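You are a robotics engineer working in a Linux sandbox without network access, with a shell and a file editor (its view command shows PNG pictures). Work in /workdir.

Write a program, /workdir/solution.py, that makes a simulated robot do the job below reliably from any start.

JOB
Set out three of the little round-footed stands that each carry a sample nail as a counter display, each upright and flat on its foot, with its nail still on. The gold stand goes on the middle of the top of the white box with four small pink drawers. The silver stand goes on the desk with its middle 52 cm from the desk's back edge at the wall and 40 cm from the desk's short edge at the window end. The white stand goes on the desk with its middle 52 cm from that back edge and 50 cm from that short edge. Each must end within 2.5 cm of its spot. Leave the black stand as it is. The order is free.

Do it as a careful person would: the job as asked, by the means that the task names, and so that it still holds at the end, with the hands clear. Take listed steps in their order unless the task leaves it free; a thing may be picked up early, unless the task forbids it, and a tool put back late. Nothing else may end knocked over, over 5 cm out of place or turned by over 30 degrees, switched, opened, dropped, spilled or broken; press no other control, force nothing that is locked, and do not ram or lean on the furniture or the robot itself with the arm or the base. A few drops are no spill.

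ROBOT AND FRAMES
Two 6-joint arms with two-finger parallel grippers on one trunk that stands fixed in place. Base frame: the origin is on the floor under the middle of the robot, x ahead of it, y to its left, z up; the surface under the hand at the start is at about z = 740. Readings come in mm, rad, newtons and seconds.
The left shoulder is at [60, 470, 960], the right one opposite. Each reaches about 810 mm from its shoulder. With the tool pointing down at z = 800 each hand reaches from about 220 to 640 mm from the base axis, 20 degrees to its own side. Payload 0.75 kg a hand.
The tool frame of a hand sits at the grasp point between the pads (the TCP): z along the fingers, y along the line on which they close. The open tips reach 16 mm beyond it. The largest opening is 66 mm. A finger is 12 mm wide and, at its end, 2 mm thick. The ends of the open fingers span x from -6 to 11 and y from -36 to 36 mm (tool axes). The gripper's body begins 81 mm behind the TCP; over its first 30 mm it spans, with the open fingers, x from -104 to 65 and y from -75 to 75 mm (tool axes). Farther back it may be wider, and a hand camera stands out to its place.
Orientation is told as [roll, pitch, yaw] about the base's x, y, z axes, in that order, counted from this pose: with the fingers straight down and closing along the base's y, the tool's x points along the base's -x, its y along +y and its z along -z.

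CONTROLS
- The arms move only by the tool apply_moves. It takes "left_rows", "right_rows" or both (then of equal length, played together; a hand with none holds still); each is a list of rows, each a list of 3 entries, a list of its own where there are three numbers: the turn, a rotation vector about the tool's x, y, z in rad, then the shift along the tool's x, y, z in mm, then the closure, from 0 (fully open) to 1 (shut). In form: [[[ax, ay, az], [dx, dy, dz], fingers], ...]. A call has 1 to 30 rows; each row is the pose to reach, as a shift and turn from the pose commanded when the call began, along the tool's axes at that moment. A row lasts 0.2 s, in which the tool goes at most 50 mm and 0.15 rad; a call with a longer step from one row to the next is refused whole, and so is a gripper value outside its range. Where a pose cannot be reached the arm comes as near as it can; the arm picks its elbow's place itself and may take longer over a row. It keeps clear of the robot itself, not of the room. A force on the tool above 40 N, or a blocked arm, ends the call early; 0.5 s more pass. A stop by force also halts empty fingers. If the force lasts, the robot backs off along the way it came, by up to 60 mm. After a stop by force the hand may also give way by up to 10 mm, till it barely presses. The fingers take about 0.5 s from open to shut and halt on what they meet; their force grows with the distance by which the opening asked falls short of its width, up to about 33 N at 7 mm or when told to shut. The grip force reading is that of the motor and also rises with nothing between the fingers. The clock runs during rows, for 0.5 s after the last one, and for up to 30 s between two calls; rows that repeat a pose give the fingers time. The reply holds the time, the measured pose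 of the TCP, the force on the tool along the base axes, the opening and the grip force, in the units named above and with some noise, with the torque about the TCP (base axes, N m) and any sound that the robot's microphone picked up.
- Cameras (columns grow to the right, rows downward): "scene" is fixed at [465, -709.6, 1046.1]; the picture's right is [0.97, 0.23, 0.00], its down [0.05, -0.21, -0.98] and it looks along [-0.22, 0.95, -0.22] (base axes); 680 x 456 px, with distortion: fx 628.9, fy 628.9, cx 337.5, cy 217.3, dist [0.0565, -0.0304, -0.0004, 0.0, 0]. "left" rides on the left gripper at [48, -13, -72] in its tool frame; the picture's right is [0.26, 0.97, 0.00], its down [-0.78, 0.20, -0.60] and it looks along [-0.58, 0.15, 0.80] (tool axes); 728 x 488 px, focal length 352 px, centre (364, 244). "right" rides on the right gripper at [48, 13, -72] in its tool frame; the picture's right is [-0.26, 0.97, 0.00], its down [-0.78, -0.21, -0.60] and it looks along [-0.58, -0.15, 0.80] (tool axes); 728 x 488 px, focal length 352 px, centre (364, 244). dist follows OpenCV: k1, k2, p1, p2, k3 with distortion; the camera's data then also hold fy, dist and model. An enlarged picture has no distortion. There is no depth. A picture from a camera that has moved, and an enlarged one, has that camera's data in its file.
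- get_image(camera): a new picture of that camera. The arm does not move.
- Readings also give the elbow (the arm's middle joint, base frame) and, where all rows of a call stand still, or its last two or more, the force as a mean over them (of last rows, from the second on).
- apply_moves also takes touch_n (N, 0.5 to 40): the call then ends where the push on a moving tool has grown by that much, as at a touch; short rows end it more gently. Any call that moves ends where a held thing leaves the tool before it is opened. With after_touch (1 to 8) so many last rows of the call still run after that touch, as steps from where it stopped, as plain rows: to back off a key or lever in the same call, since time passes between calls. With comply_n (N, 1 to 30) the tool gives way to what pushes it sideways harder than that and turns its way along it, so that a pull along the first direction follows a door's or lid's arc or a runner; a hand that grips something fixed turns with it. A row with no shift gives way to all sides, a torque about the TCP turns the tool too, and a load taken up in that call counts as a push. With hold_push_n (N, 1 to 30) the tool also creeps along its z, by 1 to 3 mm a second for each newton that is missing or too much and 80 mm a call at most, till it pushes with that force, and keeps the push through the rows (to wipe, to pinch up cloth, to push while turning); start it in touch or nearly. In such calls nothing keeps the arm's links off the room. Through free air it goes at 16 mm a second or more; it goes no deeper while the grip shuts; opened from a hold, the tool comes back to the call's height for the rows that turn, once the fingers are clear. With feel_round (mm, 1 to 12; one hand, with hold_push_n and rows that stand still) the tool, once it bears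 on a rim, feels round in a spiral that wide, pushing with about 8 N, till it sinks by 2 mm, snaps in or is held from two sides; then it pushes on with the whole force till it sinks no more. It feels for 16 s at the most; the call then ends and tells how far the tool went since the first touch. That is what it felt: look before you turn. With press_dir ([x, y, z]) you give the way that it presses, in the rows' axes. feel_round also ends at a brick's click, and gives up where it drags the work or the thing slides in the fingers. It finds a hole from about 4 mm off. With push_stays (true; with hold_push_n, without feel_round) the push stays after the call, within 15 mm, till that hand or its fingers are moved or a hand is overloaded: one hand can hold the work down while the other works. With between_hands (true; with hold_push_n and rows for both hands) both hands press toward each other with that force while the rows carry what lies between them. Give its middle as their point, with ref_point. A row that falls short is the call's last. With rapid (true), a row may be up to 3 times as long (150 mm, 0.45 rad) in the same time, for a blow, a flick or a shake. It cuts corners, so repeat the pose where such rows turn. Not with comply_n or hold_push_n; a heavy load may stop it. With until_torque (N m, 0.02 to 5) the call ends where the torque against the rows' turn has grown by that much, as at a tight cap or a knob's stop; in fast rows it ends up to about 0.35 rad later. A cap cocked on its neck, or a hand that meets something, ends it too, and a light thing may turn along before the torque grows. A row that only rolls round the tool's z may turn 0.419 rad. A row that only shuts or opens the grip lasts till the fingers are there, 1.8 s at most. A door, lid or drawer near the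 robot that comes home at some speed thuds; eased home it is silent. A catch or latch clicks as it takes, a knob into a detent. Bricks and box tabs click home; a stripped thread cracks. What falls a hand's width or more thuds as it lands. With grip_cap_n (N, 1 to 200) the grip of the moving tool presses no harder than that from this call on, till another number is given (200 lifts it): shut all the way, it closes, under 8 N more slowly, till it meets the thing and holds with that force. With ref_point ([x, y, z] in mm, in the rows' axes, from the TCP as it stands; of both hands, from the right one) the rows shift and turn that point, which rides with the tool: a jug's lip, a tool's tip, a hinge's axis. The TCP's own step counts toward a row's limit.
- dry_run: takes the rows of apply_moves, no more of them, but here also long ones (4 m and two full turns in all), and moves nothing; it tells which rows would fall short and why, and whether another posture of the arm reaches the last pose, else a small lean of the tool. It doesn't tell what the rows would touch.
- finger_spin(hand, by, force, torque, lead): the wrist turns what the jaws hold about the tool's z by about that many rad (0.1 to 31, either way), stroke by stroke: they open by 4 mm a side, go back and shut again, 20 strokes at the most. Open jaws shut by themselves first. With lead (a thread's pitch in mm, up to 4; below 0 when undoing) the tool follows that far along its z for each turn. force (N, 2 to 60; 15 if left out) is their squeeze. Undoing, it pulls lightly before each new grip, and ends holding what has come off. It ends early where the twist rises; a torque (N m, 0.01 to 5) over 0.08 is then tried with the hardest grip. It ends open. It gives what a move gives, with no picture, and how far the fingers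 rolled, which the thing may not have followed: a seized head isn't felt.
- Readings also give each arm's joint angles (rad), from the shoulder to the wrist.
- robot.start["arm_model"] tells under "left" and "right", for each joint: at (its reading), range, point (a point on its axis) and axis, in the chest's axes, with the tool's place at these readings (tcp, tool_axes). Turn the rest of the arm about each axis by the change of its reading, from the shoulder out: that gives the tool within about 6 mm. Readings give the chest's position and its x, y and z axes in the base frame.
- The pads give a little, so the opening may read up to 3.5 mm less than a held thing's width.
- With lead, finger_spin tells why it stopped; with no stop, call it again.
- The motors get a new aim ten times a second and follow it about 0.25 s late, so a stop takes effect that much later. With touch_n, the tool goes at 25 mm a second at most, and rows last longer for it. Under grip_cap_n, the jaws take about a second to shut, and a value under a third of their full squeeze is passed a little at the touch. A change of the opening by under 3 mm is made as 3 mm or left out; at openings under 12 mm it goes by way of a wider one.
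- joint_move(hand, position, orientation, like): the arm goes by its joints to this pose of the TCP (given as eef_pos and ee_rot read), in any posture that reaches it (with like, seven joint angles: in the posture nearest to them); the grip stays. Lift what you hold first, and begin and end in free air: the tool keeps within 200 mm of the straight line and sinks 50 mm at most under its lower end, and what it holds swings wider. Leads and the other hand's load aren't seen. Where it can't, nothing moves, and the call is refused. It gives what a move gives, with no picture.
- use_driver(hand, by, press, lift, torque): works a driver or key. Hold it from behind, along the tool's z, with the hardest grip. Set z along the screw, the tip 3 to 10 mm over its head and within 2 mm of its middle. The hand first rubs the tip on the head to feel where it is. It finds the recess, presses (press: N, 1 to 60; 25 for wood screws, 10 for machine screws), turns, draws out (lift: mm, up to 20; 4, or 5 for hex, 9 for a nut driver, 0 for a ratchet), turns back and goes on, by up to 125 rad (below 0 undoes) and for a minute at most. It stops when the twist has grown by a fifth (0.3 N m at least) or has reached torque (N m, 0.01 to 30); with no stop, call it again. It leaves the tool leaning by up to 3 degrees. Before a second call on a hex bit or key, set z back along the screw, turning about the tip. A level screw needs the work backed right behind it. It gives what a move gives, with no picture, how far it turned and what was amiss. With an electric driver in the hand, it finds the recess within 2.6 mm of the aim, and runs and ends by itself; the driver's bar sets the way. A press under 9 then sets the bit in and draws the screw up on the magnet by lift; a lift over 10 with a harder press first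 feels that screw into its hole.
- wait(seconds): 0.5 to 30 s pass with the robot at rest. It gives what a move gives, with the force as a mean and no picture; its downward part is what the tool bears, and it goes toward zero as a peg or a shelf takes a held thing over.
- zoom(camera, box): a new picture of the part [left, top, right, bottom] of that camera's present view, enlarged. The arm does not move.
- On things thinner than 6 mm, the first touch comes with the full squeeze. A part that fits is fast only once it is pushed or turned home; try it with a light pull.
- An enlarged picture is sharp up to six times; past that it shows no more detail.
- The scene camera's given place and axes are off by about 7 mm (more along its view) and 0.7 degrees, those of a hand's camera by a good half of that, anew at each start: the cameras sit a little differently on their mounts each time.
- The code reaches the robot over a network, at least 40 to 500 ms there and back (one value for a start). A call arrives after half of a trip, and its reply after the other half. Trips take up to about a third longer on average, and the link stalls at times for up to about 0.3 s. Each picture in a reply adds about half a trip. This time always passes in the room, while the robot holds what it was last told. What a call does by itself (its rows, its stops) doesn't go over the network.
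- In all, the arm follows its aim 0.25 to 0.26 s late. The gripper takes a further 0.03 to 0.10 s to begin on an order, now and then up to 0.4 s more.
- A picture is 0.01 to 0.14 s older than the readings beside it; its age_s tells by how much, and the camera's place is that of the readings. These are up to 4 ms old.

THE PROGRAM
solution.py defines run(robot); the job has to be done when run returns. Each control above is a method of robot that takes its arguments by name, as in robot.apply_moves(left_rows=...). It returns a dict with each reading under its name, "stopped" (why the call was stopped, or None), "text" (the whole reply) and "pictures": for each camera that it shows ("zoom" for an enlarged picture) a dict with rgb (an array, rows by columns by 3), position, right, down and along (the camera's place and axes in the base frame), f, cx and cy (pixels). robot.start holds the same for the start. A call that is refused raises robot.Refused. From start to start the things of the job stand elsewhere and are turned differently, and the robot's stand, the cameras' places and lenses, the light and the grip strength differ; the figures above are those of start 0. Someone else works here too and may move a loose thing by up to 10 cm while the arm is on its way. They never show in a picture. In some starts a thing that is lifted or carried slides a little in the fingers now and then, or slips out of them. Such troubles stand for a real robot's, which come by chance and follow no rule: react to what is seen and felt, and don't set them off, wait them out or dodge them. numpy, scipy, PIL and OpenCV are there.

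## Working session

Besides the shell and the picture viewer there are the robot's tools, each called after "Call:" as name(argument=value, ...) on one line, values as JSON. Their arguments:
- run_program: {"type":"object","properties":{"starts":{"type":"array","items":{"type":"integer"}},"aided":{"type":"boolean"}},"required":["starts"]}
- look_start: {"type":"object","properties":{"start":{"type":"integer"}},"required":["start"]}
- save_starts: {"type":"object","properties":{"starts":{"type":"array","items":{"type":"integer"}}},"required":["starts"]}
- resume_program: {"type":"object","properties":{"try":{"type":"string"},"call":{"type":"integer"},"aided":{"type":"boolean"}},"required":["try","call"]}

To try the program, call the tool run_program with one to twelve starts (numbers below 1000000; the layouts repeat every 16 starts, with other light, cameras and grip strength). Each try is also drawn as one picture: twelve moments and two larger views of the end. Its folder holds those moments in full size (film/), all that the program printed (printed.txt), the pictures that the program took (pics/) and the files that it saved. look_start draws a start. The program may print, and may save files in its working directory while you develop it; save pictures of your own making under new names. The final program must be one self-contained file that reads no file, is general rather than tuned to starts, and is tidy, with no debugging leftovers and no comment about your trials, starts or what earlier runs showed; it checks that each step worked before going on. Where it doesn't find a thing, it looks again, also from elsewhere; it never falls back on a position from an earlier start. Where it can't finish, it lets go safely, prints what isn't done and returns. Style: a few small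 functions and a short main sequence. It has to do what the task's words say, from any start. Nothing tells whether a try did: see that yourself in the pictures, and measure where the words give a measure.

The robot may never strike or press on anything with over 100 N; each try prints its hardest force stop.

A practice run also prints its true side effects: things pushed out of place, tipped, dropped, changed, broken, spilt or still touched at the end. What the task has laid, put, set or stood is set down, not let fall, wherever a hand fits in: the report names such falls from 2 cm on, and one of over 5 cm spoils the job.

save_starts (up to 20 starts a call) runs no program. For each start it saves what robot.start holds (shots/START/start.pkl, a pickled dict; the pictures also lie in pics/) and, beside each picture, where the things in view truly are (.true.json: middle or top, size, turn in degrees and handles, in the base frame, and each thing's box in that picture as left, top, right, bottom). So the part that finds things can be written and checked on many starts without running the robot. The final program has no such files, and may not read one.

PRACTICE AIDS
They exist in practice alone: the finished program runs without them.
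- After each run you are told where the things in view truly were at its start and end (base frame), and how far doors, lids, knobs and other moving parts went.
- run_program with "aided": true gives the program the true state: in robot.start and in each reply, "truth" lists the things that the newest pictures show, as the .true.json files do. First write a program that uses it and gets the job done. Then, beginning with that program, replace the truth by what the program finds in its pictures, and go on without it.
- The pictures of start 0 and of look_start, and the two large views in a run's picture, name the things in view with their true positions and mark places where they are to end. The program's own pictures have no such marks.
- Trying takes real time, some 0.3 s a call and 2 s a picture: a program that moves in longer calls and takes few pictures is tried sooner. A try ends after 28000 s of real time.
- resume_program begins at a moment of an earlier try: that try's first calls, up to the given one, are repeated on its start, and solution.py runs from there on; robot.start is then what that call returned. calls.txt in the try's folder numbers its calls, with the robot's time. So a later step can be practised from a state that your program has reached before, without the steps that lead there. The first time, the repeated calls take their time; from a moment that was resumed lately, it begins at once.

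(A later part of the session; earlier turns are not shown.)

Call:
run_program(starts=[97,99,100,101,102,103,104,105,106,107,108,109], aided=true)

```text
start 97: the program ran to its end; ended at 444 s after 368 calls; force stops 0; side effects: none; picture: runs/007_start97/film.png
truly, at the start (base frame, mm): gold practice stand middle [340.0, 40.0, 761.0], turned -90.0 degrees; nail art organiser middle [460.0, 185.0, 785.0], turned 93.0 degrees; silver practice stand middle [340.0, -60.0, 761.0], turned -90.0 degrees; white practice stand middle [360.0, -170.0, 761.0], turned -90.0 degrees; rough-edged practice nail middle [360.0, -170.0, 782.0], turned -90.0 degrees; natural practice nail middle [340.0, -60.0, 782.0], turned -90.0 degrees; used practice nail middle [360.0, -280.0, 782.0], turned -90.0 degrees; tips drawer middle [465.0, 144.0, 800.0], slid to 0.0 (shut 0.0, open 75.0); natural practice nail middle [340.0, 40.0, 782.0], turned -90.0 degrees; case catch middle [449.0, 333.0, 842.0], turned to 0.0 degrees (shut 0.0, open 90.0); black practice stand middle [360.0, -280.0, 761.0], turned -90.0 degrees; tools drawer middle [465.0, 144.0, 757.0], slid to 0.0 (shut 0.0, open 75.0); pad dish middle [502.0, -200.0, 748.0], turned -90.0 degrees; cotton pad middle [502.0, -200.0, 745.0], its own corners [[468.0, -181.0, 745.0], [477.0, -230.0, 745.0], [536.0, -219.0, 745.0], [527.0, -170.0, 745.0]], 100% lying open; dispenser lid middle [614.0, -170.0, 838.0], turned to 0.0 degrees (shut 0.0, open 125.0); dispenser pump head middle [615.0, -170.0, 786.0], turned -90.0 degrees
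truly, at the end (base frame, mm): gold practice stand middle [340.0, 40.0, 761.0], turned -90.0 degrees; nail art organiser middle [460.0, 185.0, 785.0], turned 93.0 degrees; silver practice stand middle [474.0, 51.0, 761.0], turned -51.0 degrees; manicure desk top [605.0, -500.0, 740.0], turned -90.0 degrees; white practice stand middle [360.0, -170.0, 761.0], turned -90.0 degrees; case catch middle [449.0, 333.0, 842.0], turned to 0.0 degrees (shut 0.0, open 90.0); used practice nail middle [360.0, -280.0, 782.0], turned -90.0 degrees; black practice stand middle [360.0, -280.0, 761.0], turned -90.0 degrees; case lid middle [538.0, 375.0, 832.0], turned to -0.0 degrees (shut 0.0, open 100.0); rough-edged practice nail middle [360.0, -170.0, 782.0], turned -90.0 degrees; travel case middle [533.0, 375.0, 788.0], turned -90.0 degrees; cotton pad middle [500.0, -320.0, 741.0], its own corners [[463.0, -307.0, 741.0], [480.0, -354.0, 741.0], [537.0, -333.0, 741.0], [520.0, -286.0, 741.0]], 100% lying open; tips drawer middle [465.0, 144.0, 800.0], slid to 0.0 (shut 0.0, open 75.0); tools drawer middle [465.0, 144.0, 757.0], slid to 0.0 (shut 0.0, open 75.0); pad dish middle [502.0, -200.0, 748.0], turned -90.0 degrees; cotton pad middle [502.0, -200.0, 745.0], its own corners [[468.0, -181.0, 745.0], [477.0, -230.0, 745.0], [536.0, -219.0, 745.0], [527.0, -170.0, 745.0]], 100% lying open
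truly, parts that move: tips drawer slides from 0 (shut) to 75 (open) mm: 0 at the start, 0 to 0 on the way, 0 at the end; case catch turns from 0 (shut) to 90 (open) degrees: 0 at the start, 0 to 0 on the way, 0 at the end; tools drawer slides from 0 (shut) to 75 (open) mm: 0 at the start, 0 to 0 on the way, 0 at the end; dispenser lid turns from 0 (shut) to 125 (open) degrees: 0 at the start, 0 to 0 on the way, 0 at the end; sixty second key slides from 0 (shut) to 2 (open) mm: -0 at the start, -0 to -0 on the way, -0 at the end; thirty second key slides from 0 (shut) to 2 (open) mm: -0 at the start, -0 to -0 on the way, -0 at the end; case lid turns from 0 (shut) to 100 (open) degrees: -0 at the start, -0 to -0 on the way, -0 at the end
the white stand is not where it was
the white stand is not where it was
the white stand is not where it was
the white stand is not where it was
the white stand is not where it was
the white stand is not where it was
Not done: ['white', 'gold']

start 99: the program ran to its end; ended at 188 s after 171 calls; force stops 0; side effects: none; picture: runs/007_start99/film.png
truly, at the start (base frame, mm): gold practice stand middle [290.0, 40.0, 761.0], turned -90.0 degrees; nail art organiser middle [379.0, 168.0, 785.0], turned -159.0 degrees; silver practice stand middle [290.0, -60.0, 761.0], turned -90.0 degrees; manicure desk top [555.0, -500.0, 740.0], turned -90.0 degrees; white practice stand middle [310.0, -170.0, 761.0], turned -90.0 degrees; tape drawer middle [339.0, 156.0, 800.0], slid to 0.0 (shut 0.0, open 75.0); tips drawer middle [416.0, 186.0, 800.0], slid to 0.0 (shut 0.0, open 75.0); rough-edged practice nail middle [310.0, -170.0, 782.0], turned -90.0 degrees; natural practice nail middle [290.0, -60.0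, 782.0], turned -90.0 degrees; natural practice nail middle [290.0, 40.0, 782.0], turned -90.0 degrees; spare drawer middle [339.0, 156.0, 757.0], slid to 0.0 (shut 0.0, open 75.0); tools drawer middle [416.0, 186.0, 757.0], slid to 0.0 (shut 0.0, open 75.0); sixty second key middle [570.0, 157.0, 848.0], slid to -0.0 (shut 0.0, open 2.0); used practice nail middle [310.0, -280.0, 782.0], turned -90.0 degrees; case catch middle [399.0, 333.0, 842.0], turned to 0.0 degrees (shut 0.0, open 90.0); dispenser lid middle [564.0, -170.0, 838.0], turned to 0.0 degrees (shut 0.0, open 125.0)
truly, at the end (base frame, mm): gold practice stand middle [374.0, 170.0, 852.0], turned -90.0 degrees; nail art organiser middle [379.0, 168.0, 785.0], turned -159.0 degrees; silver practice stand middle [427.0, 48.0, 761.0], turned -52.0 degrees; manicure desk top [555.0, -500.0, 740.0], turned -90.0 degrees; white practice stand middle [428.0, -46.0, 761.0], turned -94.0 degrees; case catch middle [399.0, 333.0, 842.0], turned to 0.0 degrees (shut 0.0, open 90.0); used practice nail middle [310.0, -280.0, 782.0], turned -90.0 degrees; natural practice nail middle [374.0, 170.0, 873.0], turned -90.0 degrees; case lid middle [488.0, 375.0, 832.0], turned to -0.0 degrees (shut 0.0, open 100.0); black practice stand middle [310.0, -280.0, 761.0], turned -90.0 degrees; tape drawer middle [339.0, 156.0, 800.0], slid to 0.0 (shut 0.0, open 75.0); travel case middle [483.0, 375.0, 788.0], turned -90.0 degrees; tips drawer middle [416.0, 186.0, 800.0], slid to 0.0 (shut 0.0, open 75.0); cotton pad middle [450.0, -320.0, 741.0], its own corners [[413.0, -307.0, 741.0], [430.0, -354.0, 741.0], [487.0, -333.0, 741.0], [470.0, -286.0, 741.0]], 100% lying open; spare drawer middle [339.0, 156.0, 757.0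], slid to 0.0 (shut 0.0, open 75.0); tools drawer middle [416.0, 186.0, 757.0], slid to 0.0 (shut 0.0, open 75.0)
truly, parts that move: tape drawer slides from 0 (shut) to 75 (open) mm: 0 at the start, 0 to 0 on the way, 0 at the end; tips drawer slides from 0 (shut) to 75 (open) mm: 0 at the start, 0 to 0 on the way, 0 at the end; spare drawer slides from 0 (shut) to 75 (open) mm: 0 at the start, 0 to 0 on the way, 0 at the end; tools drawer slides from 0 (shut) to 75 (open) mm: 0 at the start, 0 to 0 on the way, 0 at the end; sixty second key slides from 0 (shut) to 2 (open) mm: -0 at the start, -0 to -0 on the way, -0 at the end; case catch turns from 0 (shut) to 90 (open) degrees: 0 at the start, 0 to 0 on the way, 0 at the end; dispenser lid turns from 0 (shut) to 125 (open) degrees: 0 at the start, 0 to 0 on the way, 0 at the end; thirty second key slides from 0 (shut) to 2 (open) mm: -0 at the start, -0 to -0 on the way, -0 at the end
Not done: []

start 100: the program ran to its end; ended at 207 s after 185 calls; force stops 0; side effects: none; picture: runs/007_start100/film.png
truly, at the start (base frame, mm): gold practice stand middle [390.0, 90.0, 761.0], turned -90.0 degrees; nail art organiser middle [503.0, 239.0, 785.0], turned 80.0 degrees; silver practice stand middle [390.0, -10.0, 761.0], turned -90.0 degrees; white practice stand middle [410.0, -120.0, 761.0], turned -90.0 degrees; tips drawer middle [499.0, 198.0, 800.0], slid to 0.0 (shut 0.0, open 75.0); natural practice nail middle [390.0, 90.0, 782.0], turned -90.0 degrees; tape drawer middle [513.0, 279.0, 800.0], slid to 0.0 (shut 0.0, open 75.0); case catch middle [499.0, 383.0, 842.0], turned to 0.0 degrees (shut 0.0, open 90.0); tools drawer middle [499.0, 198.0, 757.0], slid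 to 0.0 (shut 0.0, open 75.0); natural practice nail middle [390.0, -10.0, 782.0], turned -90.0 degrees; rough-edged practice nail middle [410.0, -120.0, 782.0], turned -90.0 degrees; spare drawer middle [513.0, 279.0, 757.0], slid to 0.0 (shut 0.0, open 75.0); used practice nail middle [410.0, -230.0, 782.0], turned -90.0 degrees; sixty second key middle [670.0, 207.0, 848.0], slid to -0.0 (shut 0.0, open 2.0); thirty second key middle [670.0, 293.0, 848.0], slid to -0.0 (shut 0.0, open 2.0); case lid middle [588.0, 425.0, 832.0], turned to -0.0 degrees (shut 0.0, open 100.0)
truly, at the end (base frame, mm): gold practice stand middle [503.0, 237.0, 852.0], turned -90.0 degrees; nail art organiser middle [503.0, 239.0, 785.0], turned 80.0 degrees; silver practice stand middle [517.0, 97.0, 761.0], turned -65.0 degrees; manicure desk top [655.0, -450.0, 740.0], turned -90.0 degrees; white practice stand middle [516.0, -4.0, 761.0], turned -83.0 degrees; case catch middle [499.0, 383.0, 842.0], turned to 0.0 degrees (shut 0.0, open 90.0); natural practice nail middle [503.0, 237.0, 873.0], turned -90.0 degrees; used practice nail middle [410.0, -230.0, 782.0], turned -90.0 degrees; tape drawer middle [513.0, 279.0, 800.0], slid to 0.0 (shut 0.0, open 75.0); black practice stand middle [410.0, -230.0, 761.0], turned -90.0 degrees; tips drawer middle [499.0, 198.0, 800.0], slid to 0.0 (shut 0.0, open 75.0); case lid middle [588.0, 425.0, 832.0], turned to -0.0 degrees (shut 0.0, open 100.0); spare drawer middle [513.0, 279.0, 757.0], slid to 0.0 (shut 0.0, open 75.0); tools drawer middle [499.0, 198.0, 757.0], slid to 0.0 (shut 0.0, open 75.0); travel case middle [583.0, 425.0, 788.0], turned -90.0 degrees; cotton pad middle [550.0, -270.0, 741.0], its own corners [[513.0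, -257.0, 741.0], [530.0, -304.0, 741.0], [587.0, -283.0, 741.0], [570.0, -236.0, 741.0]], 100% lying open
truly, parts that move: tips drawer slides from 0 (shut) to 75 (open) mm: 0 at the start, 0 to 0 on the way, 0 at the end; tape drawer slides from 0 (shut) to 75 (open) mm: 0 at the start, 0 to 0 on the way, 0 at the end; case catch turns from 0 (shut) to 90 (open) degrees: 0 at the start, 0 to 0 on the way, 0 at the end; tools drawer slides from 0 (shut) to 75 (open) mm: 0 at the start, 0 to 0 on the way, 0 at the end; spare drawer slides from 0 (shut) to 75 (open) mm: 0 at the start, 0 to 0 on the way, 0 at the end; sixty second key slides from 0 (shut) to 2 (open) mm: -0 at the start, -0 to -0 on the way, -0 at the end; thirty second key slides from 0 (shut) to 2 (open) mm: -0 at the start, -0 to -0 on the way, -0 at the end; case lid turns from 0 (shut) to 100 (open) degrees: -0 at the start, -0 to -0 on the way, -0 at the end
Not done: []

start 101: the program ran to its end; ended at 202 s after 167 calls; force stops 0; side effects: none; picture: runs/007_start101/film.png
truly, at the start (base frame, mm): gold practice stand middle [290.0, 90.0, 761.0], turned -90.0 degrees; nail art organiser middle [391.0, 246.0, 785.0], turned 51.0 degrees; silver practice stand middle [290.0, -10.0, 761.0], turned -90.0 degrees; manicure desk top [555.0, -450.0, 740.0], turned -90.0 degrees; white practice stand middle [310.0, -120.0, 761.0], turned -90.0 degrees; tips drawer middle [368.0, 212.0, 800.0], slid to 0.0 (shut 0.0, open 75.0); rough-edged practice nail middle [310.0, -120.0, 782.0], turned -90.0 degrees; tape drawer middle [420.0, 276.0, 800.0], slid to 0.0 (shut 0.0, open 75.0); case catch middle [399.0, 383.0, 842.0], turned to 0.0 degrees (shut 0.0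, open 90.0); natural practice nail middle [290.0, -10.0, 782.0], turned -90.0 degrees; used practice nail middle [310.0, -230.0, 782.0], turned -90.0 degrees; tools drawer middle [368.0, 212.0, 757.0], slid to 0.0 (shut 0.0, open 75.0); sixty second key middle [570.0, 207.0, 848.0], slid to -0.0 (shut 0.0, open 2.0); natural practice nail middle [290.0, 90.0, 782.0], turned -90.0 degrees; dispenser lid middle [564.0, -120.0, 838.0], turned to 0.0 degrees (shut 0.0, open 125.0); thirty second key middle [570.0, 293.0, 848.0], slid to -0.0 (shut 0.0, open 2.0)
truly, at the end (base frame, mm): gold practice stand middle [396.0, 243.0, 852.0], turned -92.0 degrees; nail art organiser middle [391.0, 246.0, 785.0], turned 51.0 degrees; silver practice stand middle [427.0, 93.0, 761.0], turned -32.0 degrees; manicure desk top [555.0, -450.0, 740.0], turned -90.0 degrees; white practice stand middle [429.0, -2.0, 761.0], turned -89.0 degrees; case catch middle [399.0, 383.0, 842.0], turned to 0.0 degrees (shut 0.0, open 90.0); natural practice nail middle [396.0, 243.0, 873.0], turned -92.0 degrees; used practice nail middle [310.0, -230.0, 782.0], turned -90.0 degrees; tape drawer middle [420.0, 276.0, 800.0], slid to 0.0 (shut 0.0, open 75.0); case lid middle [488.0, 425.0, 832.0], turned to -0.0 degrees (shut 0.0, open 100.0); tips drawer middle [368.0, 212.0, 800.0], slid to 0.0 (shut 0.0, open 75.0); black practice stand middle [310.0, -230.0, 761.0], turned -90.0 degrees; travel case middle [484.0, 425.0, 788.0], turned -90.0 degrees; cotton pad middle [450.0, -270.0, 741.0], its own corners [[413.0, -257.0, 741.0], [430.0, -304.0, 741.0], [487.0, -283.0, 741.0], [470.0, -236.0, 741.0]], 100% lying open; thirty second key middle [570.0, 293.0, 848.0], slid to -0.0 (shut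 0.0, open 2.0); sixty second key middle [570.0, 207.0, 848.0], slid to -0.0 (shut 0.0, open 2.0)
truly, parts that move: tips drawer slides from 0 (shut) to 75 (open) mm: 0 at the start, 0 to 0 on the way, 0 at the end; tape drawer slides from 0 (shut) to 75 (open) mm: 0 at the start, 0 to 0 on the way, 0 at the end; case catch turns from 0 (shut) to 90 (open) degrees: 0 at the start, 0 to 0 on the way, 0 at the end; tools drawer slides from 0 (shut) to 75 (open) mm: 0 at the start, 0 to 0 on the way, 0 at the end; sixty second key slides from 0 (shut) to 2 (open) mm: -0 at the start, -0 to -0 on the way, -0 at the end; dispenser lid turns from 0 (shut) to 125 (open) degrees: 0 at the start, 0 to 0 on the way, 0 at the end; thirty second key slides from 0 (shut) to 2 (open) mm: -0 at the start, -0 to -0 on the way, -0 at the end; case lid turns from 0 (shut) to 100 (open) degrees: -0 at the start, -0 to -0 on the way, -0 at the end
Not done: []

start 102: the program ran to its end; ended at 277 s after 175 calls; force stops 0; side effects: none; picture: runs/007_start102/film.png
truly, at the start (base frame, mm): gold practice stand middle [390.0, -10.0, 761.0], turned -90.0 degrees; nail art organiser middle [529.0, 140.0, 785.0], turned 82.0 degrees; silver practice stand middle [390.0, -110.0, 761.0], turned -90.0 degrees; white practice stand middle [410.0, -220.0, 761.0], turned -90.0 degrees; natural practice nail middle [390.0, -110.0, 782.0], turned -90.0 degrees; rough-edged practice nail middle [410.0, -220.0, 782.0], turned -90.0 degrees; natural practice nail middle [390.0, -10.0, 782.0], turned -90.0 degrees; used practice nail middle [410.0, -330.0, 782.0], turned -90.0 degrees; case catch middle [499.0, 283.0, 842.0], turned to 0.0 degrees (shut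 0.0, open 90.0); tips drawer middle [527.0, 99.0, 800.0], slid to 0.0 (shut 0.0, open 75.0); black practice stand middle [410.0, -330.0, 761.0], turned -90.0 degrees; tape drawer middle [538.0, 180.0, 800.0], slid to 0.0 (shut 0.0, open 75.0); tools drawer middle [527.0, 99.0, 757.0], slid to 0.0 (shut 0.0, open 75.0); spare drawer middle [538.0, 180.0, 757.0], slid to 0.0 (shut 0.0, open 75.0); pad dish middle [552.0, -250.0, 748.0], turned -90.0 degrees; cotton pad middle [552.0, -250.0, 745.0], its own corners [[518.0, -231.0, 745.0], [527.0, -280.0, 745.0], [586.0, -270.0, 745.0], [577.0, -220.0, 745.0]], 100% lying open
truly, at the end (base frame, mm): gold practice stand middle [525.0, 142.0, 852.0], turned -92.0 degrees; nail art organiser middle [529.0, 140.0, 785.0], turned 82.0 degrees; silver practice stand middle [518.0, -3.0, 761.0], turned -63.0 degrees; manicure desk top [655.0, -550.0, 740.0], turned -90.0 degrees; white practice stand middle [520.0, -98.0, 761.0], turned -86.0 degrees; used practice nail middle [410.0, -330.0, 782.0], turned -90.0 degrees; case catch middle [499.0, 283.0, 842.0], turned to 0.0 degrees (shut 0.0, open 90.0); black practice stand middle [410.0, -330.0, 761.0], turned -90.0 degrees; case lid middle [588.0, 325.0, 832.0], turned to -0.0 degrees (shut 0.0, open 100.0); natural practice nail middle [525.0, 142.0, 873.0], turned -92.0 degrees; tape drawer middle [538.0, 180.0, 800.0], slid to 0.0 (shut 0.0, open 75.0); cotton pad middle [550.0, -370.0, 741.0], its own corners [[513.0, -357.0, 741.0], [530.0, -404.0, 741.0], [587.0, -383.0, 741.0], [570.0, -336.0, 741.0]], 100% lying open; travel case middle [584.0, 325.0, 788.0], turned -90.0 degrees
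truly, parts that move: case catch turns from 0 (shut) to 90 (open) degrees: 0 at the start, 0 to 0 on the way, 0 at the end; tips drawer slides from 0 (shut) to 75 (open) mm: 0 at the start, 0 to 0 on the way, 0 at the end; tape drawer slides from 0 (shut) to 75 (open) mm: 0 at the start, 0 to 0 on the way, 0 at the end; tools drawer slides from 0 (shut) to 75 (open) mm: 0 at the start, 0 to 0 on the way, 0 at the end; spare drawer slides from 0 (shut) to 75 (open) mm: 0 at the start, 0 to 0 on the way, 0 at the end; case lid turns from 0 (shut) to 100 (open) degrees: -0 at the start, -0 to -0 on the way, -0 at the end; dispenser lid turns from 0 (shut) to 125 (open) degrees: 0 at the start, 0 to 0 on the way, 0 at the end; sixty second key slides from 0 (shut) to 2 (open) mm: -0 at the start, -0 to -0 on the way, -0 at the end
Not done: []

start 103: the program ran to its end; ended at 281 s after 180 calls; force stops 0; side effects: none; picture: runs/007_start103/film.png
truly, at the start (base frame, mm): gold practice stand middle [390.0, 40.0, 761.0], turned -90.0 degrees; nail art organiser middle [479.0, 198.0, 785.0], turned -129.0 degrees; silver practice stand middle [390.0, -60.0, 761.0], turned -90.0 degrees; manicure desk top [655.0, -500.0, 740.0], turned -90.0 degrees; white practice stand middle [410.0, -170.0, 761.0], turned -90.0 degrees; tape drawer middle [451.0, 168.0, 800.0], slid to 0.0 (shut 0.0, open 75.0); natural practice nail middle [390.0, 40.0, 782.0], turned -90.0 degrees; tips drawer middle [502.0, 232.0, 800.0], slid to 0.0 (shut 0.0, open 75.0); spare drawer middle [451.0, 168.0, 757.0], slid to 0.0 (shut 0.0, open 75.0); rough-edged practice nail middle [410.0, -170.0, 782.0], turned -90.0 degrees; used practice nail middle [410.0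, -280.0, 782.0], turned -90.0 degrees; case catch middle [499.0, 333.0, 842.0], turned to 0.0 degrees (shut 0.0, open 90.0); tools drawer middle [502.0, 232.0, 757.0], slid to 0.0 (shut 0.0, open 75.0); natural practice nail middle [390.0, -60.0, 782.0], turned -90.0 degrees; black practice stand middle [410.0, -280.0, 761.0], turned -90.0 degrees; sixty second key middle [670.0, 157.0, 848.0], slid to -0.0 (shut 0.0, open 2.0)
truly, at the end (base frame, mm): gold practice stand middle [390.0, 40.0, 761.0], turned -90.0 degrees; nail art organiser middle [479.0, 198.0, 785.0], turned -129.0 degrees; silver practice stand middle [539.0, 47.0, 761.0], turned -33.0 degrees; manicure desk top [655.0, -500.0, 740.0], turned -90.0 degrees; white practice stand middle [410.0, -170.0, 761.0], turned -90.0 degrees; used practice nail middle [410.0, -280.0, 782.0], turned -90.0 degrees; case catch middle [499.0, 333.0, 842.0], turned to 0.0 degrees (shut 0.0, open 90.0); black practice stand middle [410.0, -280.0, 761.0], turned -90.0 degrees; rough-edged practice nail middle [410.0, -170.0, 782.0], turned -90.0 degrees; tips drawer middle [502.0, 232.0, 800.0], slid to 0.0 (shut 0.0, open 75.0); tape drawer middle [451.0, 168.0, 800.0], slid to 0.0 (shut 0.0, open 75.0); case lid middle [588.0, 375.0, 832.0], turned to -0.0 degrees (shut 0.0, open 100.0); tools drawer middle [502.0, 232.0, 757.0], slid to 0.0 (shut 0.0, open 75.0); spare drawer middle [451.0, 168.0, 757.0], slid to 0.0 (shut 0.0, open 75.0); cotton pad middle [550.0, -320.0, 741.0], its own corners [[513.0, -307.0, 741.0], [530.0, -354.0, 741.0], [587.0, -333.0, 741.0], [570.0, -286.0, 741.0]], 100% lying open; travel case middle [584.0, 375.0, 788.0], turned -90.0 degrees
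truly, parts that move: tape drawer slides from 0 (shut) to 75 (open) mm: 0 at the start, 0 to 0 on the way, 0 at the end; tips drawer slides from 0 (shut) to 75 (open) mm: 0 at the start, 0 to 0 on the way, 0 at the end; spare drawer slides from 0 (shut) to 75 (open) mm: 0 at the start, 0 to 0 on the way, 0 at the end; case catch turns from 0 (shut) to 90 (open) degrees: 0 at the start, 0 to 0 on the way, 0 at the end; tools drawer slides from 0 (shut) to 75 (open) mm: 0 at the start, 0 to 0 on the way, 0 at the end; sixty second key slides from 0 (shut) to 2 (open) mm: -0 at the start, -0 to -0 on the way, -0 at the end; thirty second key slides from 0 (shut) to 2 (open) mm: -0 at the start, -0 to -0 on the way, -0 at the end; case lid turns from 0 (shut) to 100 (open) degrees: -0 at the start, -0 to -0 on the way, -0 at the end
the silver stand is not where it was
the silver stand is not where it was
the silver stand is not where it was
the silver stand is not where it was
the silver stand is not where it was
the silver stand is not where it was
Not done: ['silver', 'white', 'gold']

start 104: the program ran to its end; ended at 229 s after 168 calls; force stops 0; side effects: none; picture: runs/007_start104/film.png
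truly, at the start (base frame, mm): gold practice stand middle [290.0, 90.0, 761.0], turned -90.0 degrees; nail art organiser middle [421.0, 261.0, 785.0], turned 1.0 degrees; silver practice stand middle [290.0, -10.0, 761.0], turned -90.0 degrees; manicure desk top [555.0, -450.0, 740.0], turned -90.0 degrees; white practice stand middle [310.0, -120.0, 761.0], turned -90.0 degrees; tips drawer middle [380.0, 257.0, 800.0], slid to 0.0 (shut 0.0, open 75.0); rough-edged practice nail middle [310.0, -120.0, 782.0], turned -90.0 degrees; tape drawer middle [462.0, 258.0, 800.0], slid to 0.0 (shut 0.0, open 75.0); natural practice nail middle [290.0, -10.0, 782.0], turned -90.0 degrees; used practice nail middle [310.0, -230.0, 782.0], turned -90.0 degrees; case catch middle [399.0, 383.0, 842.0], turned to 0.0 degrees (shut 0.0, open 90.0); sixty second key middle [570.0, 207.0, 848.0], slid to -0.0 (shut 0.0, open 2.0); tools drawer middle [380.0, 257.0, 757.0], slid to 0.0 (shut 0.0, open 75.0); natural practice nail middle [290.0, 90.0, 782.0], turned -90.0 degrees; thirty second key middle [570.0, 293.0, 848.0], slid to -0.0 (shut 0.0, open 2.0); spare drawer middle [462.0, 258.0, 757.0], slid to 0.0 (shut 0.0, open 75.0)
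truly, at the end (base frame, mm): gold practice stand middle [423.0, 262.0, 852.0], turned -87.0 degrees; nail art organiser middle [421.0, 261.0, 785.0], turned 1.0 degrees; silver practice stand middle [429.0, 101.0, 761.0], turned -93.0 degrees; manicure desk top [555.0, -450.0, 740.0], turned -90.0 degrees; white practice stand middle [432.0, 5.0, 761.0], turned -93.0 degrees; case catch middle [399.0, 383.0, 842.0], turned to 0.0 degrees (shut 0.0, open 90.0); natural practice nail middle [423.0, 262.0, 873.0], turned -87.0 degrees; tips drawer middle [380.0, 257.0, 800.0], slid to 0.0 (shut 0.0, open 75.0); case lid middle [488.0, 425.0, 832.0], turned to -0.0 degrees (shut 0.0, open 100.0); used practice nail middle [310.0, -230.0, 782.0], turned -90.0 degrees; tools drawer middle [380.0, 257.0, 757.0], slid to 0.0 (shut 0.0, open 75.0); black practice stand middle [310.0, -230.0, 761.0], turned -90.0 degrees; tape drawer middle [462.0, 258.0, 800.0], slid to 0.0 (shut 0.0, open 75.0); travel case middle [483.0, 425.0, 788.0], turned -90.0 degrees; spare drawer middle [462.0, 258.0, 757.0], slid to 0.0 (shut 0.0, open 75.0); thirty second key middle [570.0, 293.0, 848.0], slid to -0.0 (shut 0.0, open 2.0)
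truly, parts that move: tips drawer slides from 0 (shut) to 75 (open) mm: 0 at the start, 0 to 0 on the way, 0 at the end; tape drawer slides from 0 (shut) to 75 (open) mm: 0 at the start, 0 to 0 on the way, 0 at the end; case catch turns from 0 (shut) to 90 (open) degrees: 0 at the start, 0 to 0 on the way, 0 at the end; sixty second key slides from 0 (shut) to 2 (open) mm: -0 at the start, -0 to -0 on the way, -0 at the end; tools drawer slides from 0 (shut) to 75 (open) mm: 0 at the start, 0 to 0 on the way, 0 at the end; thirty second key slides from 0 (shut) to 2 (open) mm: -0 at the start, -0 to -0 on the way, -0 at the end; spare drawer slides from 0 (shut) to 75 (open) mm: 0 at the start, 0 to 0 on the way, 0 at the end; case lid turns from 0 (shut) to 100 (open) degrees: -0 at the start, -0 to -0 on the way, -0 at the end
Not done: []

start 105: the program ran to its end; ended at 391 s after 269 calls; force stops 0; side effects: none; picture: runs/007_start105/film.png
truly, at the start (base frame, mm): gold practice stand middle [340.0, 40.0, 761.0], turned -90.0 degrees; nail art organiser middle [471.0, 202.0, 785.0], turned -67.0 degrees; silver practice stand middle [340.0, -60.0, 761.0], turned -90.0 degrees; manicure desk top [605.0, -500.0, 740.0], turned -90.0 degrees; white practice stand middle [360.0, -170.0, 761.0], turned -90.0 degrees; natural practice nail middle [340.0, -60.0, 782.0], turned -90.0 degrees; rough-edged practice nail middle [360.0, -170.0, 782.0], turned -90.0 degrees; natural practice nail middle [340.0, 40.0, 782.0], turned -90.0 degrees; tape drawer middle [484.0, 163.0, 800.0], slid to 0.0 (shut 0.0, open 75.0); tips drawer middle [452.0, 239.0, 800.0], slid to 0.0 (shut 0.0, open 75.0); used practice nail middle [360.0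, -280.0, 782.0], turned -90.0 degrees; case catch middle [449.0, 333.0, 842.0], turned to 0.0 degrees (shut 0.0, open 90.0); spare drawer middle [484.0, 163.0, 757.0], slid to 0.0 (shut 0.0, open 75.0); tools drawer middle [452.0, 239.0, 757.0], slid to 0.0 (shut 0.0, open 75.0); black practice stand middle [360.0, -280.0, 761.0], turned -90.0 degrees; pad dish middle [502.0, -200.0, 748.0], turned -90.0 degrees
truly, at the end (base frame, mm): gold practice stand middle [468.0, 200.0, 852.0], turned -93.0 degrees; nail art organiser middle [471.0, 202.0, 785.0], turned -67.0 degrees; silver practice stand middle [465.0, 48.0, 761.0], turned -49.0 degrees; manicure desk top [605.0, -500.0, 740.0], turned -90.0 degrees; white practice stand middle [468.0, -52.0, 761.0], turned -86.0 degrees; case catch middle [449.0, 333.0, 842.0], turned to 0.0 degrees (shut 0.0, open 90.0); used practice nail middle [360.0, -280.0, 782.0], turned -90.0 degrees; natural practice nail middle [468.0, 200.0, 873.0], turned -93.0 degrees; black practice stand middle [360.0, -280.0, 761.0], turned -90.0 degrees; tips drawer middle [452.0, 239.0, 800.0], slid to 0.0 (shut 0.0, open 75.0); case lid middle [538.0, 375.0, 832.0], turned to -0.0 degrees (shut 0.0, open 100.0); tools drawer middle [452.0, 239.0, 757.0], slid to 0.0 (shut 0.0, open 75.0); travel case middle [534.0, 375.0, 788.0], turned -90.0 degrees; cotton pad middle [500.0, -320.0, 741.0], its own corners [[463.0, -307.0, 741.0], [480.0, -354.0, 741.0], [537.0, -333.0, 741.0], [520.0, -286.0, 741.0]], 100% lying open; tape drawer middle [484.0, 163.0, 800.0], slid to 0.0 (shut 0.0, open 75.0); spare drawer middle [484.0, 163.0, 757.0], slid to 0.0 (shut 0.0, open 75.0)
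truly, parts that move: tape drawer slides from 0 (shut) to 75 (open) mm: 0 at the start, 0 to 0 on the way, 0 at the end; tips drawer slides from 0 (shut) to 75 (open) mm: 0 at the start, 0 to 0 on the way, 0 at the end; case catch turns from 0 (shut) to 90 (open) degrees: 0 at the start, 0 to 0 on the way, 0 at the end; spare drawer slides from 0 (shut) to 75 (open) mm: 0 at the start, 0 to 0 on the way, 0 at the end; tools drawer slides from 0 (shut) to 75 (open) mm: 0 at the start, 0 to 0 on the way, 0 at the end; sixty second key slides from 0 (shut) to 2 (open) mm: -0 at the start, -0 to -0 on the way, -0 at the end; thirty second key slides from 0 (shut) to 2 (open) mm: -0 at the start, -0 to -0 on the way, -0 at the end; case lid turns from 0 (shut) to 100 (open) degrees: -0 at the start, -0 to -0 on the way, -0 at the end
the white stand is not where it was
the white stand is not where it was
the white stand is not where it was
Not done: []

start 106: the program ran to its end; ended at 219 s after 144 calls; force stops 0; side effects: none; picture: runs/007_start106/film.png
truly, at the start (base frame, mm): gold practice stand middle [390.0, 40.0, 761.0], turned -90.0 degrees; nail art organiser middle [502.0, 181.0, 785.0], turned -86.0 degrees; silver practice stand middle [390.0, -60.0, 761.0], turned -90.0 degrees; manicure desk top [655.0, -500.0, 740.0], turned -90.0 degrees; white practice stand middle [410.0, -170.0, 761.0], turned -90.0 degrees; natural practice nail middle [390.0, -60.0, 782.0], turned -90.0 degrees; rough-edged practice nail middle [410.0, -170.0, 782.0], turned -90.0 degrees; natural practice nail middle [390.0, 40.0, 782.0], turned -90.0 degrees; used practice nail middle [410.0, -280.0, 782.0], turned -90.0 degrees; black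 practice stand middle [410.0, -280.0, 761.0], turned -90.0 degrees; pad dish middle [552.0, -200.0, 748.0], turned -90.0 degrees; cotton pad middle [552.0, -200.0, 745.0], its own corners [[518.0, -181.0, 745.0], [527.0, -230.0, 745.0], [586.0, -219.0, 745.0], [577.0, -170.0, 745.0]], 100% lying open; tape drawer middle [502.0, 140.0, 800.0], slid to 0.0 (shut 0.0, open 75.0); dispenser lid middle [664.0, -170.0, 838.0], turned to 0.0 degrees (shut 0.0, open 125.0); tips drawer middle [496.0, 222.0, 800.0], slid to 0.0 (shut 0.0, open 75.0); dispenser pump head middle [665.0, -170.0, 786.0], turned -90.0 degrees
truly, at the end (base frame, mm): gold practice stand middle [390.0, 40.0, 761.0], turned -90.0 degrees; nail art organiser middle [502.0, 181.0, 785.0], turned -86.0 degrees; silver practice stand middle [390.0, -60.0, 761.0], turned -90.0 degrees; manicure desk top [655.0, -500.0, 740.0], turned -90.0 degrees; white practice stand middle [410.0, -170.0, 761.0], turned -90.0 degrees; used practice nail middle [410.0, -280.0, 782.0], turned -90.0 degrees; case catch middle [499.0, 333.0, 842.0], turned to 0.0 degrees (shut 0.0, open 90.0); black practice stand middle [410.0, -280.0, 761.0], turned -90.0 degrees; rough-edged practice nail middle [410.0, -170.0, 782.0], turned -90.0 degrees; tips drawer middle [496.0, 222.0, 800.0], slid to 0.0 (shut 0.0, open 75.0); case lid middle [588.0, 375.0, 832.0], turned to -0.0 degrees (shut 0.0, open 100.0); tools drawer middle [496.0, 222.0, 757.0], slid to 0.0 (shut 0.0, open 75.0); cotton pad middle [550.0, -320.0, 741.0], its own corners [[513.0, -307.0, 741.0], [530.0, -354.0, 741.0], [587.0, -333.0, 741.0], [570.0, -286.0, 741.0]], 100% lying open; travel case middle [583.0, 375.0, 788.0], turned -90.0 degrees; tape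 drawer middle [502.0, 140.0, 800.0], slid to 0.0 (shut 0.0, open 75.0)
truly, parts that move: tape drawer slides from 0 (shut) to 75 (open) mm: 0 at the start, 0 to 0 on the way, 0 at the end; dispenser lid turns from 0 (shut) to 125 (open) degrees: 0 at the start, 0 to 0 on the way, 0 at the end; tips drawer slides from 0 (shut) to 75 (open) mm: 0 at the start, 0 to 0 on the way, 0 at the end; spare drawer slides from 0 (shut) to 75 (open) mm: 0 at the start, 0 to 0 on the way, 0 at the end; tools drawer slides from 0 (shut) to 75 (open) mm: 0 at the start, 0 to 0 on the way, 0 at the end; case catch turns from 0 (shut) to 90 (open) degrees: 0 at the start, 0 to 0 on the way, 0 at the end; case lid turns from 0 (shut) to 100 (open) degrees: -0 at the start, -0 to -0 on the way, -0 at the end
the silver stand is not where it was
the silver stand is not where it was
the silver stand is not where it was
the silver stand is not where it was
the silver stand is not where it was
the silver stand is not where it was
the silver stand is not where it was
Not done: ['silver', 'white', 'gold']

start 107: the program ran to its end; ended at 478 s after 404 calls; force stops 0; side effects: none; picture: runs/007_start107/film.png
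truly, at the start (base frame, mm): gold practice stand middle [290.0, 40.0, 761.0], turned -90.0 degrees; nail art organiser middle [428.0, 167.0, 785.0], turned -174.0 degrees; silver practice stand middle [290.0, -60.0, 761.0], turned -90.0 degrees; white practice stand middle [310.0, -170.0, 761.0], turned -90.0 degrees; rough-edged practice nail middle [310.0, -170.0, 782.0], turned -90.0 degrees; dispenser lid middle [564.0, -170.0, 838.0], turned to 0.0 degrees (shut 0.0, open 125.0); used practice nail middle [310.0, -280.0, 782.0], turned -90.0 degrees; natural practice nail middle [290.0, -60.0, 782.0], turned -90.0 degrees; dispenser pump head middle [565.0, -170.0, 786.0], turned -90.0 degrees; pad dish middle [452.0, -200.0, 748.0], turned -90.0 degrees; cotton pad middle [452.0, -200.0, 745.0], its own corners [[418.0, -181.0, 745.0], [427.0, -230.0, 745.0], [486.0, -220.0, 745.0], [477.0, -170.0, 745.0]], 100% lying open; black practice stand middle [310.0, -280.0, 761.0], turned -90.0 degrees; pink gel polish brush cap middle [560.0, -80.0, 778.0], turned -107.0 degrees; remover dispenser middle [565.0, -170.0, 782.0], turned -90.0 degrees; cotton pad middle [450.0, -320.0, 741.0], its own corners [[413.0, -307.0, 741.0], [430.0, -354.0, 741.0], [487.0, -333.0, 741.0], [470.0, -286.0, 741.0]], 100% lying open; natural practice nail middle [290.0, 40.0, 782.0], turned -90.0 degrees
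truly, at the end (base frame, mm): gold practice stand middle [290.0, 40.0, 761.0], turned -90.0 degrees; nail art organiser middle [428.0, 167.0, 785.0], turned -174.0 degrees; silver practice stand middle [423.0, 52.0, 761.0], turned -42.0 degrees; manicure desk top [555.0, -500.0, 740.0], turned -90.0 degrees; white practice stand middle [424.0, -48.0, 761.0], turned -86.0 degrees; case catch middle [399.0, 333.0, 842.0], turned to 0.0 degrees (shut 0.0, open 90.0); used practice nail middle [310.0, -280.0, 782.0], turned -90.0 degrees; case lid middle [488.0, 375.0, 832.0], turned to -0.0 degrees (shut 0.0, open 100.0); black practice stand middle [310.0, -280.0, 761.0], turned -90.0 degrees; tape drawer middle [387.0, 166.0, 800.0], slid to 0.0 (shut 0.0, open 75.0); travel case middle [484.0, 375.0, 788.0], turned -90.0 degrees; cotton pad middle [450.0, -320.0, 741.0], its own corners [[413.0, -307.0, 741.0], [430.0, -354.0, 741.0], [487.0, -333.0, 741.0], [470.0, -286.0, 741.0]], 100% lying open; tips drawer middle [469.0, 174.0, 800.0], slid to 0.0 (shut 0.0, open 75.0); thirty second key middle [570.0, 243.0, 848.0], slid to -0.0 (shut 0.0, open 2.0); pad dish middle [452.0, -200.0, 748.0], turned -90.0 degrees; cotton pad middle [452.0, -200.0, 745.0], its own corners [[418.0, -181.0, 745.0], [427.0, -230.0, 745.0], [486.0, -220.0, 745.0], [477.0, -170.0, 745.0]], 100% lying open
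truly, parts that move: dispenser lid turns from 0 (shut) to 125 (open) degrees: 0 at the start, 0 to 0 on the way, 0 at the end; tape drawer slides from 0 (shut) to 75 (open) mm: 0 at the start, 0 to 0 on the way, 0 at the end; case catch turns from 0 (shut) to 90 (open) degrees: 0 at the start, 0 to 0 on the way, 0 at the end; sixty second key slides from 0 (shut) to 2 (open) mm: -0 at the start, -0 to -0 on the way, -0 at the end; thirty second key slides from 0 (shut) to 2 (open) mm: -0 at the start, -0 to -0 on the way, -0 at the end; tips drawer slides from 0 (shut) to 75 (open) mm: 0 at the start, 0 to 0 on the way, 0 at the end; case lid turns from 0 (shut) to 100 (open) degrees: -0 at the start, -0 to -0 on the way, -0 at the end; spare drawer slides from 0 (shut) to 75 (open) mm: 0 at the start, 0 to 0 on the way, 0 at the end
the silver stand is not where it was
the silver stand is not where it was
the silver stand is not where it was
the silver stand is not where it was
the silver stand is not where it was
Not done: ['silver', 'white', 'gold']

start 108: the program ran to its end; ended at 428 s after 331 calls; force stops 0; side effects: none; picture: runs/007_start108/film.png
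truly, at the start (base frame, mm): gold practice stand middle [340.0, -10.0, 761.0], turned -90.0 degrees; nail art organiser middle [451.0, 145.0, 785.0], turned -59.0 degrees; silver practice stand middle [340.0, -110.0, 761.0], turned -90.0 degrees; white practice stand middle [360.0, -220.0, 761.0], turned -90.0 degrees; rough-edged practice nail middle [360.0, -220.0, 782.0], turned -90.0 degrees; used practice nail middle [360.0, -330.0, 782.0], turned -90.0 degrees; natural practice nail middle [340.0, -110.0, 782.0], turned -90.0 degrees; tips drawer middle [427.0, 178.0, 800.0], slid to 0.0 (shut 0.0, open 75.0); tape drawer middle [470.0, 108.0, 800.0], slid to 0.0 (shut 0.0, open 75.0); case catch middle [449.0, 283.0, 842.0], turned to 0.0 degrees (shut 0.0, open 90.0); black practice stand middle [360.0, -330.0, 761.0], turned -90.0 degrees; natural practice nail middle [340.0, -10.0, 782.0], turned -90.0 degrees; tools drawer middle [427.0, 178.0, 757.0], slid to 0.0 (shut 0.0, open 75.0); pad dish middle [502.0, -250.0, 748.0], turned -90.0 degrees; cotton pad middle [502.0, -250.0, 745.0], its own corners [[468.0, -231.0, 745.0], [477.0, -280.0, 745.0], [536.0, -270.0, 745.0], [527.0, -220.0, 745.0]], 100% lying open; dispenser lid middle [614.0, -220.0, 838.0], turned to 0.0 degrees (shut 0.0, open 125.0)
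truly, at the end (base frame, mm): gold practice stand middle [446.0, 153.0, 852.0], turned -79.0 degrees; nail art organiser middle [451.0, 145.0, 785.0], turned -59.0 degrees; silver practice stand middle [451.0, -18.0, 761.0], turned -55.0 degrees; manicure desk top [605.0, -550.0, 740.0], turned -90.0 degrees; white practice stand middle [455.0, -118.0, 761.0], turned -88.0 degrees; used practice nail middle [360.0, -330.0, 782.0], turned -90.0 degrees; case catch middle [449.0, 283.0, 842.0], turned to 0.0 degrees (shut 0.0, open 90.0); black practice stand middle [360.0, -330.0, 761.0], turned -90.0 degrees; natural practice nail middle [446.0, 153.0, 873.0], turned -79.0 degrees; case lid middle [538.0, 325.0, 832.0], turned to -0.0 degrees (shut 0.0, open 100.0); tips drawer middle [427.0, 178.0, 800.0], slid to 0.0 (shut 0.0, open 75.0); tools drawer middle [427.0, 178.0, 757.0], slid to 0.0 (shut 0.0, open 75.0); cotton pad middle [500.0, -370.0, 741.0], its own corners [[463.0, -357.0, 741.0], [480.0, -404.0, 741.0], [537.0, -383.0, 741.0], [520.0, -336.0, 741.0]], 100% lying open; travel case middle [534.0, 325.0, 788.0], turned -90.0 degrees; pad dish middle [502.0, -250.0, 748.0], turned -90.0 degrees; cotton pad middle [502.0, -250.0, 745.0], its own corners [[468.0, -231.0, 745.0], [477.0, -280.0, 745.0], [536.0, -270.0, 745.0], [527.0, -220.0, 745.0]], 100% lying open
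truly, parts that move: tips drawer slides from 0 (shut) to 75 (open) mm: 0 at the start, 0 to 0 on the way, 0 at the end; tape drawer slides from 0 (shut) to 75 (open) mm: 0 at the start, 0 to 0 on the way, 0 at the end; case catch turns from 0 (shut) to 90 (open) degrees: 0 at the start, 0 to 0 on the way, 0 at the end; tools drawer slides from 0 (shut) to 75 (open) mm: 0 at the start, 0 to 0 on the way, 0 at the end; dispenser lid turns from 0 (shut) to 125 (open) degrees: 0 at the start, 0 to 0 on the way, 0 at the end; spare drawer slides from 0 (shut) to 75 (open) mm: 0 at the start, 0 to 0 on the way, 0 at the end; sixty second key slides from 0 (shut) to 2 (open) mm: -0 at the start, -0 to -0 on the way, -0 at the end; thirty second key slides from 0 (shut) to 2 (open) mm: -0 at the start, -0 to -0 on the way, -0 at the end
the gold stand is not in the fingers
Not done: []

start 109: the program ran to its end; ended at 227 s after 171 calls; force stops 0; side effects: none; picture: runs/007_start109/film.png
truly, at the start (base frame, mm): nail art organiser middle [423.0, 202.0, 785.0], turned 108.0 degrees; white practice stand middle [310.0, -170.0, 761.0], turned -90.0 degrees; rough-edged practice nail middle [310.0, -170.0, 782.0], turned -90.0 degrees; used practice nail middle [310.0, -280.0, 782.0], turned -90.0 degrees; dispenser lid middle [564.0, -170.0, 838.0], turned to 0.0 degrees (shut 0.0, open 125.0); natural practice nail middle [290.0, -60.0, 782.0], turned -90.0 degrees; dispenser pump head middle [565.0, -170.0, 786.0], turned -90.0 degrees; pad dish middle [452.0, -200.0, 748.0], turned -90.0 degrees; cotton pad middle [452.0, -200.0, 745.0], its own corners [[418.0, -181.0, 745.0], [427.0, -230.0, 745.0], [486.0, -220.0, 745.0],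 [477.0, -170.0, 745.0]], 100% lying open; natural practice nail middle [290.0, 40.0, 782.0], turned -90.0 degrees; black practice stand middle [310.0, -280.0, 761.0], turned -90.0 degrees; pink gel polish brush cap middle [560.0, -80.0, 778.0], turned -107.0 degrees; remover dispenser middle [565.0, -170.0, 782.0], turned -90.0 degrees; cotton pad middle [450.0, -320.0, 741.0], its own corners [[413.0, -307.0, 741.0], [430.0, -354.0, 741.0], [487.0, -333.0, 741.0], [470.0, -286.0, 741.0]], 100% lying open; case catch middle [399.0, 333.0, 842.0], turned to 0.0 degrees (shut 0.0, open 90.0); sixty second key middle [570.0, 157.0, 848.0], slid to -0.0 (shut 0.0, open 2.0)
truly, at the end (base frame, mm): gold practice stand middle [422.0, 202.0, 852.0], turned -90.0 degrees; nail art organiser middle [423.0, 202.0, 785.0], turned 108.0 degrees; silver practice stand middle [424.0, 47.0, 761.0], turned -44.0 degrees; manicure desk top [555.0, -500.0, 740.0], turned -90.0 degrees; white practice stand middle [423.0, -47.0, 761.0], turned -86.0 degrees; case catch middle [399.0, 333.0, 842.0], turned to 0.0 degrees (shut 0.0, open 90.0); used practice nail middle [310.0, -280.0, 782.0], turned -90.0 degrees; natural practice nail middle [422.0, 202.0, 873.0], turned -90.0 degrees; case lid middle [488.0, 375.0, 832.0], turned to -0.0 degrees (shut 0.0, open 100.0); black practice stand middle [310.0, -280.0, 761.0], turned -90.0 degrees; travel case middle [484.0, 375.0, 788.0], turned -90.0 degrees; cotton pad middle [450.0, -320.0, 741.0], its own corners [[413.0, -307.0, 741.0], [430.0, -354.0, 741.0], [487.0, -333.0, 741.0], [470.0, -286.0, 741.0]], 100% lying open; thirty second key middle [570.0, 243.0, 848.0], slid to -0.0 (shut 0.0, open 2.0); pad dish middle [452.0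, -200.0, 748.0], turned -90.0 degrees; cotton pad middle [452.0, -200.0, 745.0], its own corners [[418.0, -181.0, 745.0], [427.0, -230.0, 745.0], [486.0, -220.0, 745.0], [477.0, -170.0, 745.0]], 100% lying open; dispenser lid middle [564.0, -170.0, 838.0], turned to 0.0 degrees (shut 0.0, open 125.0)
truly, parts that move: dispenser lid turns from 0 (shut) to 125 (open) degrees: 0 at the start, 0 to 0 on the way, 0 at the end; case catch turns from 0 (shut) to 90 (open) degrees: 0 at the start, 0 to 0 on the way, 0 at the end; sixty second key slides from 0 (shut) to 2 (open) mm: -0 at the start, -0 to -0 on the way, -0 at the end; thirty second key slides from 0 (shut) to 2 (open) mm: -0 at the start, -0 to -0 on the way, -0 at the end; case lid turns from 0 (shut) to 100 (open) degrees: -0 at the start, -0 to -0 on the way, -0 at the end
Not done: []
```

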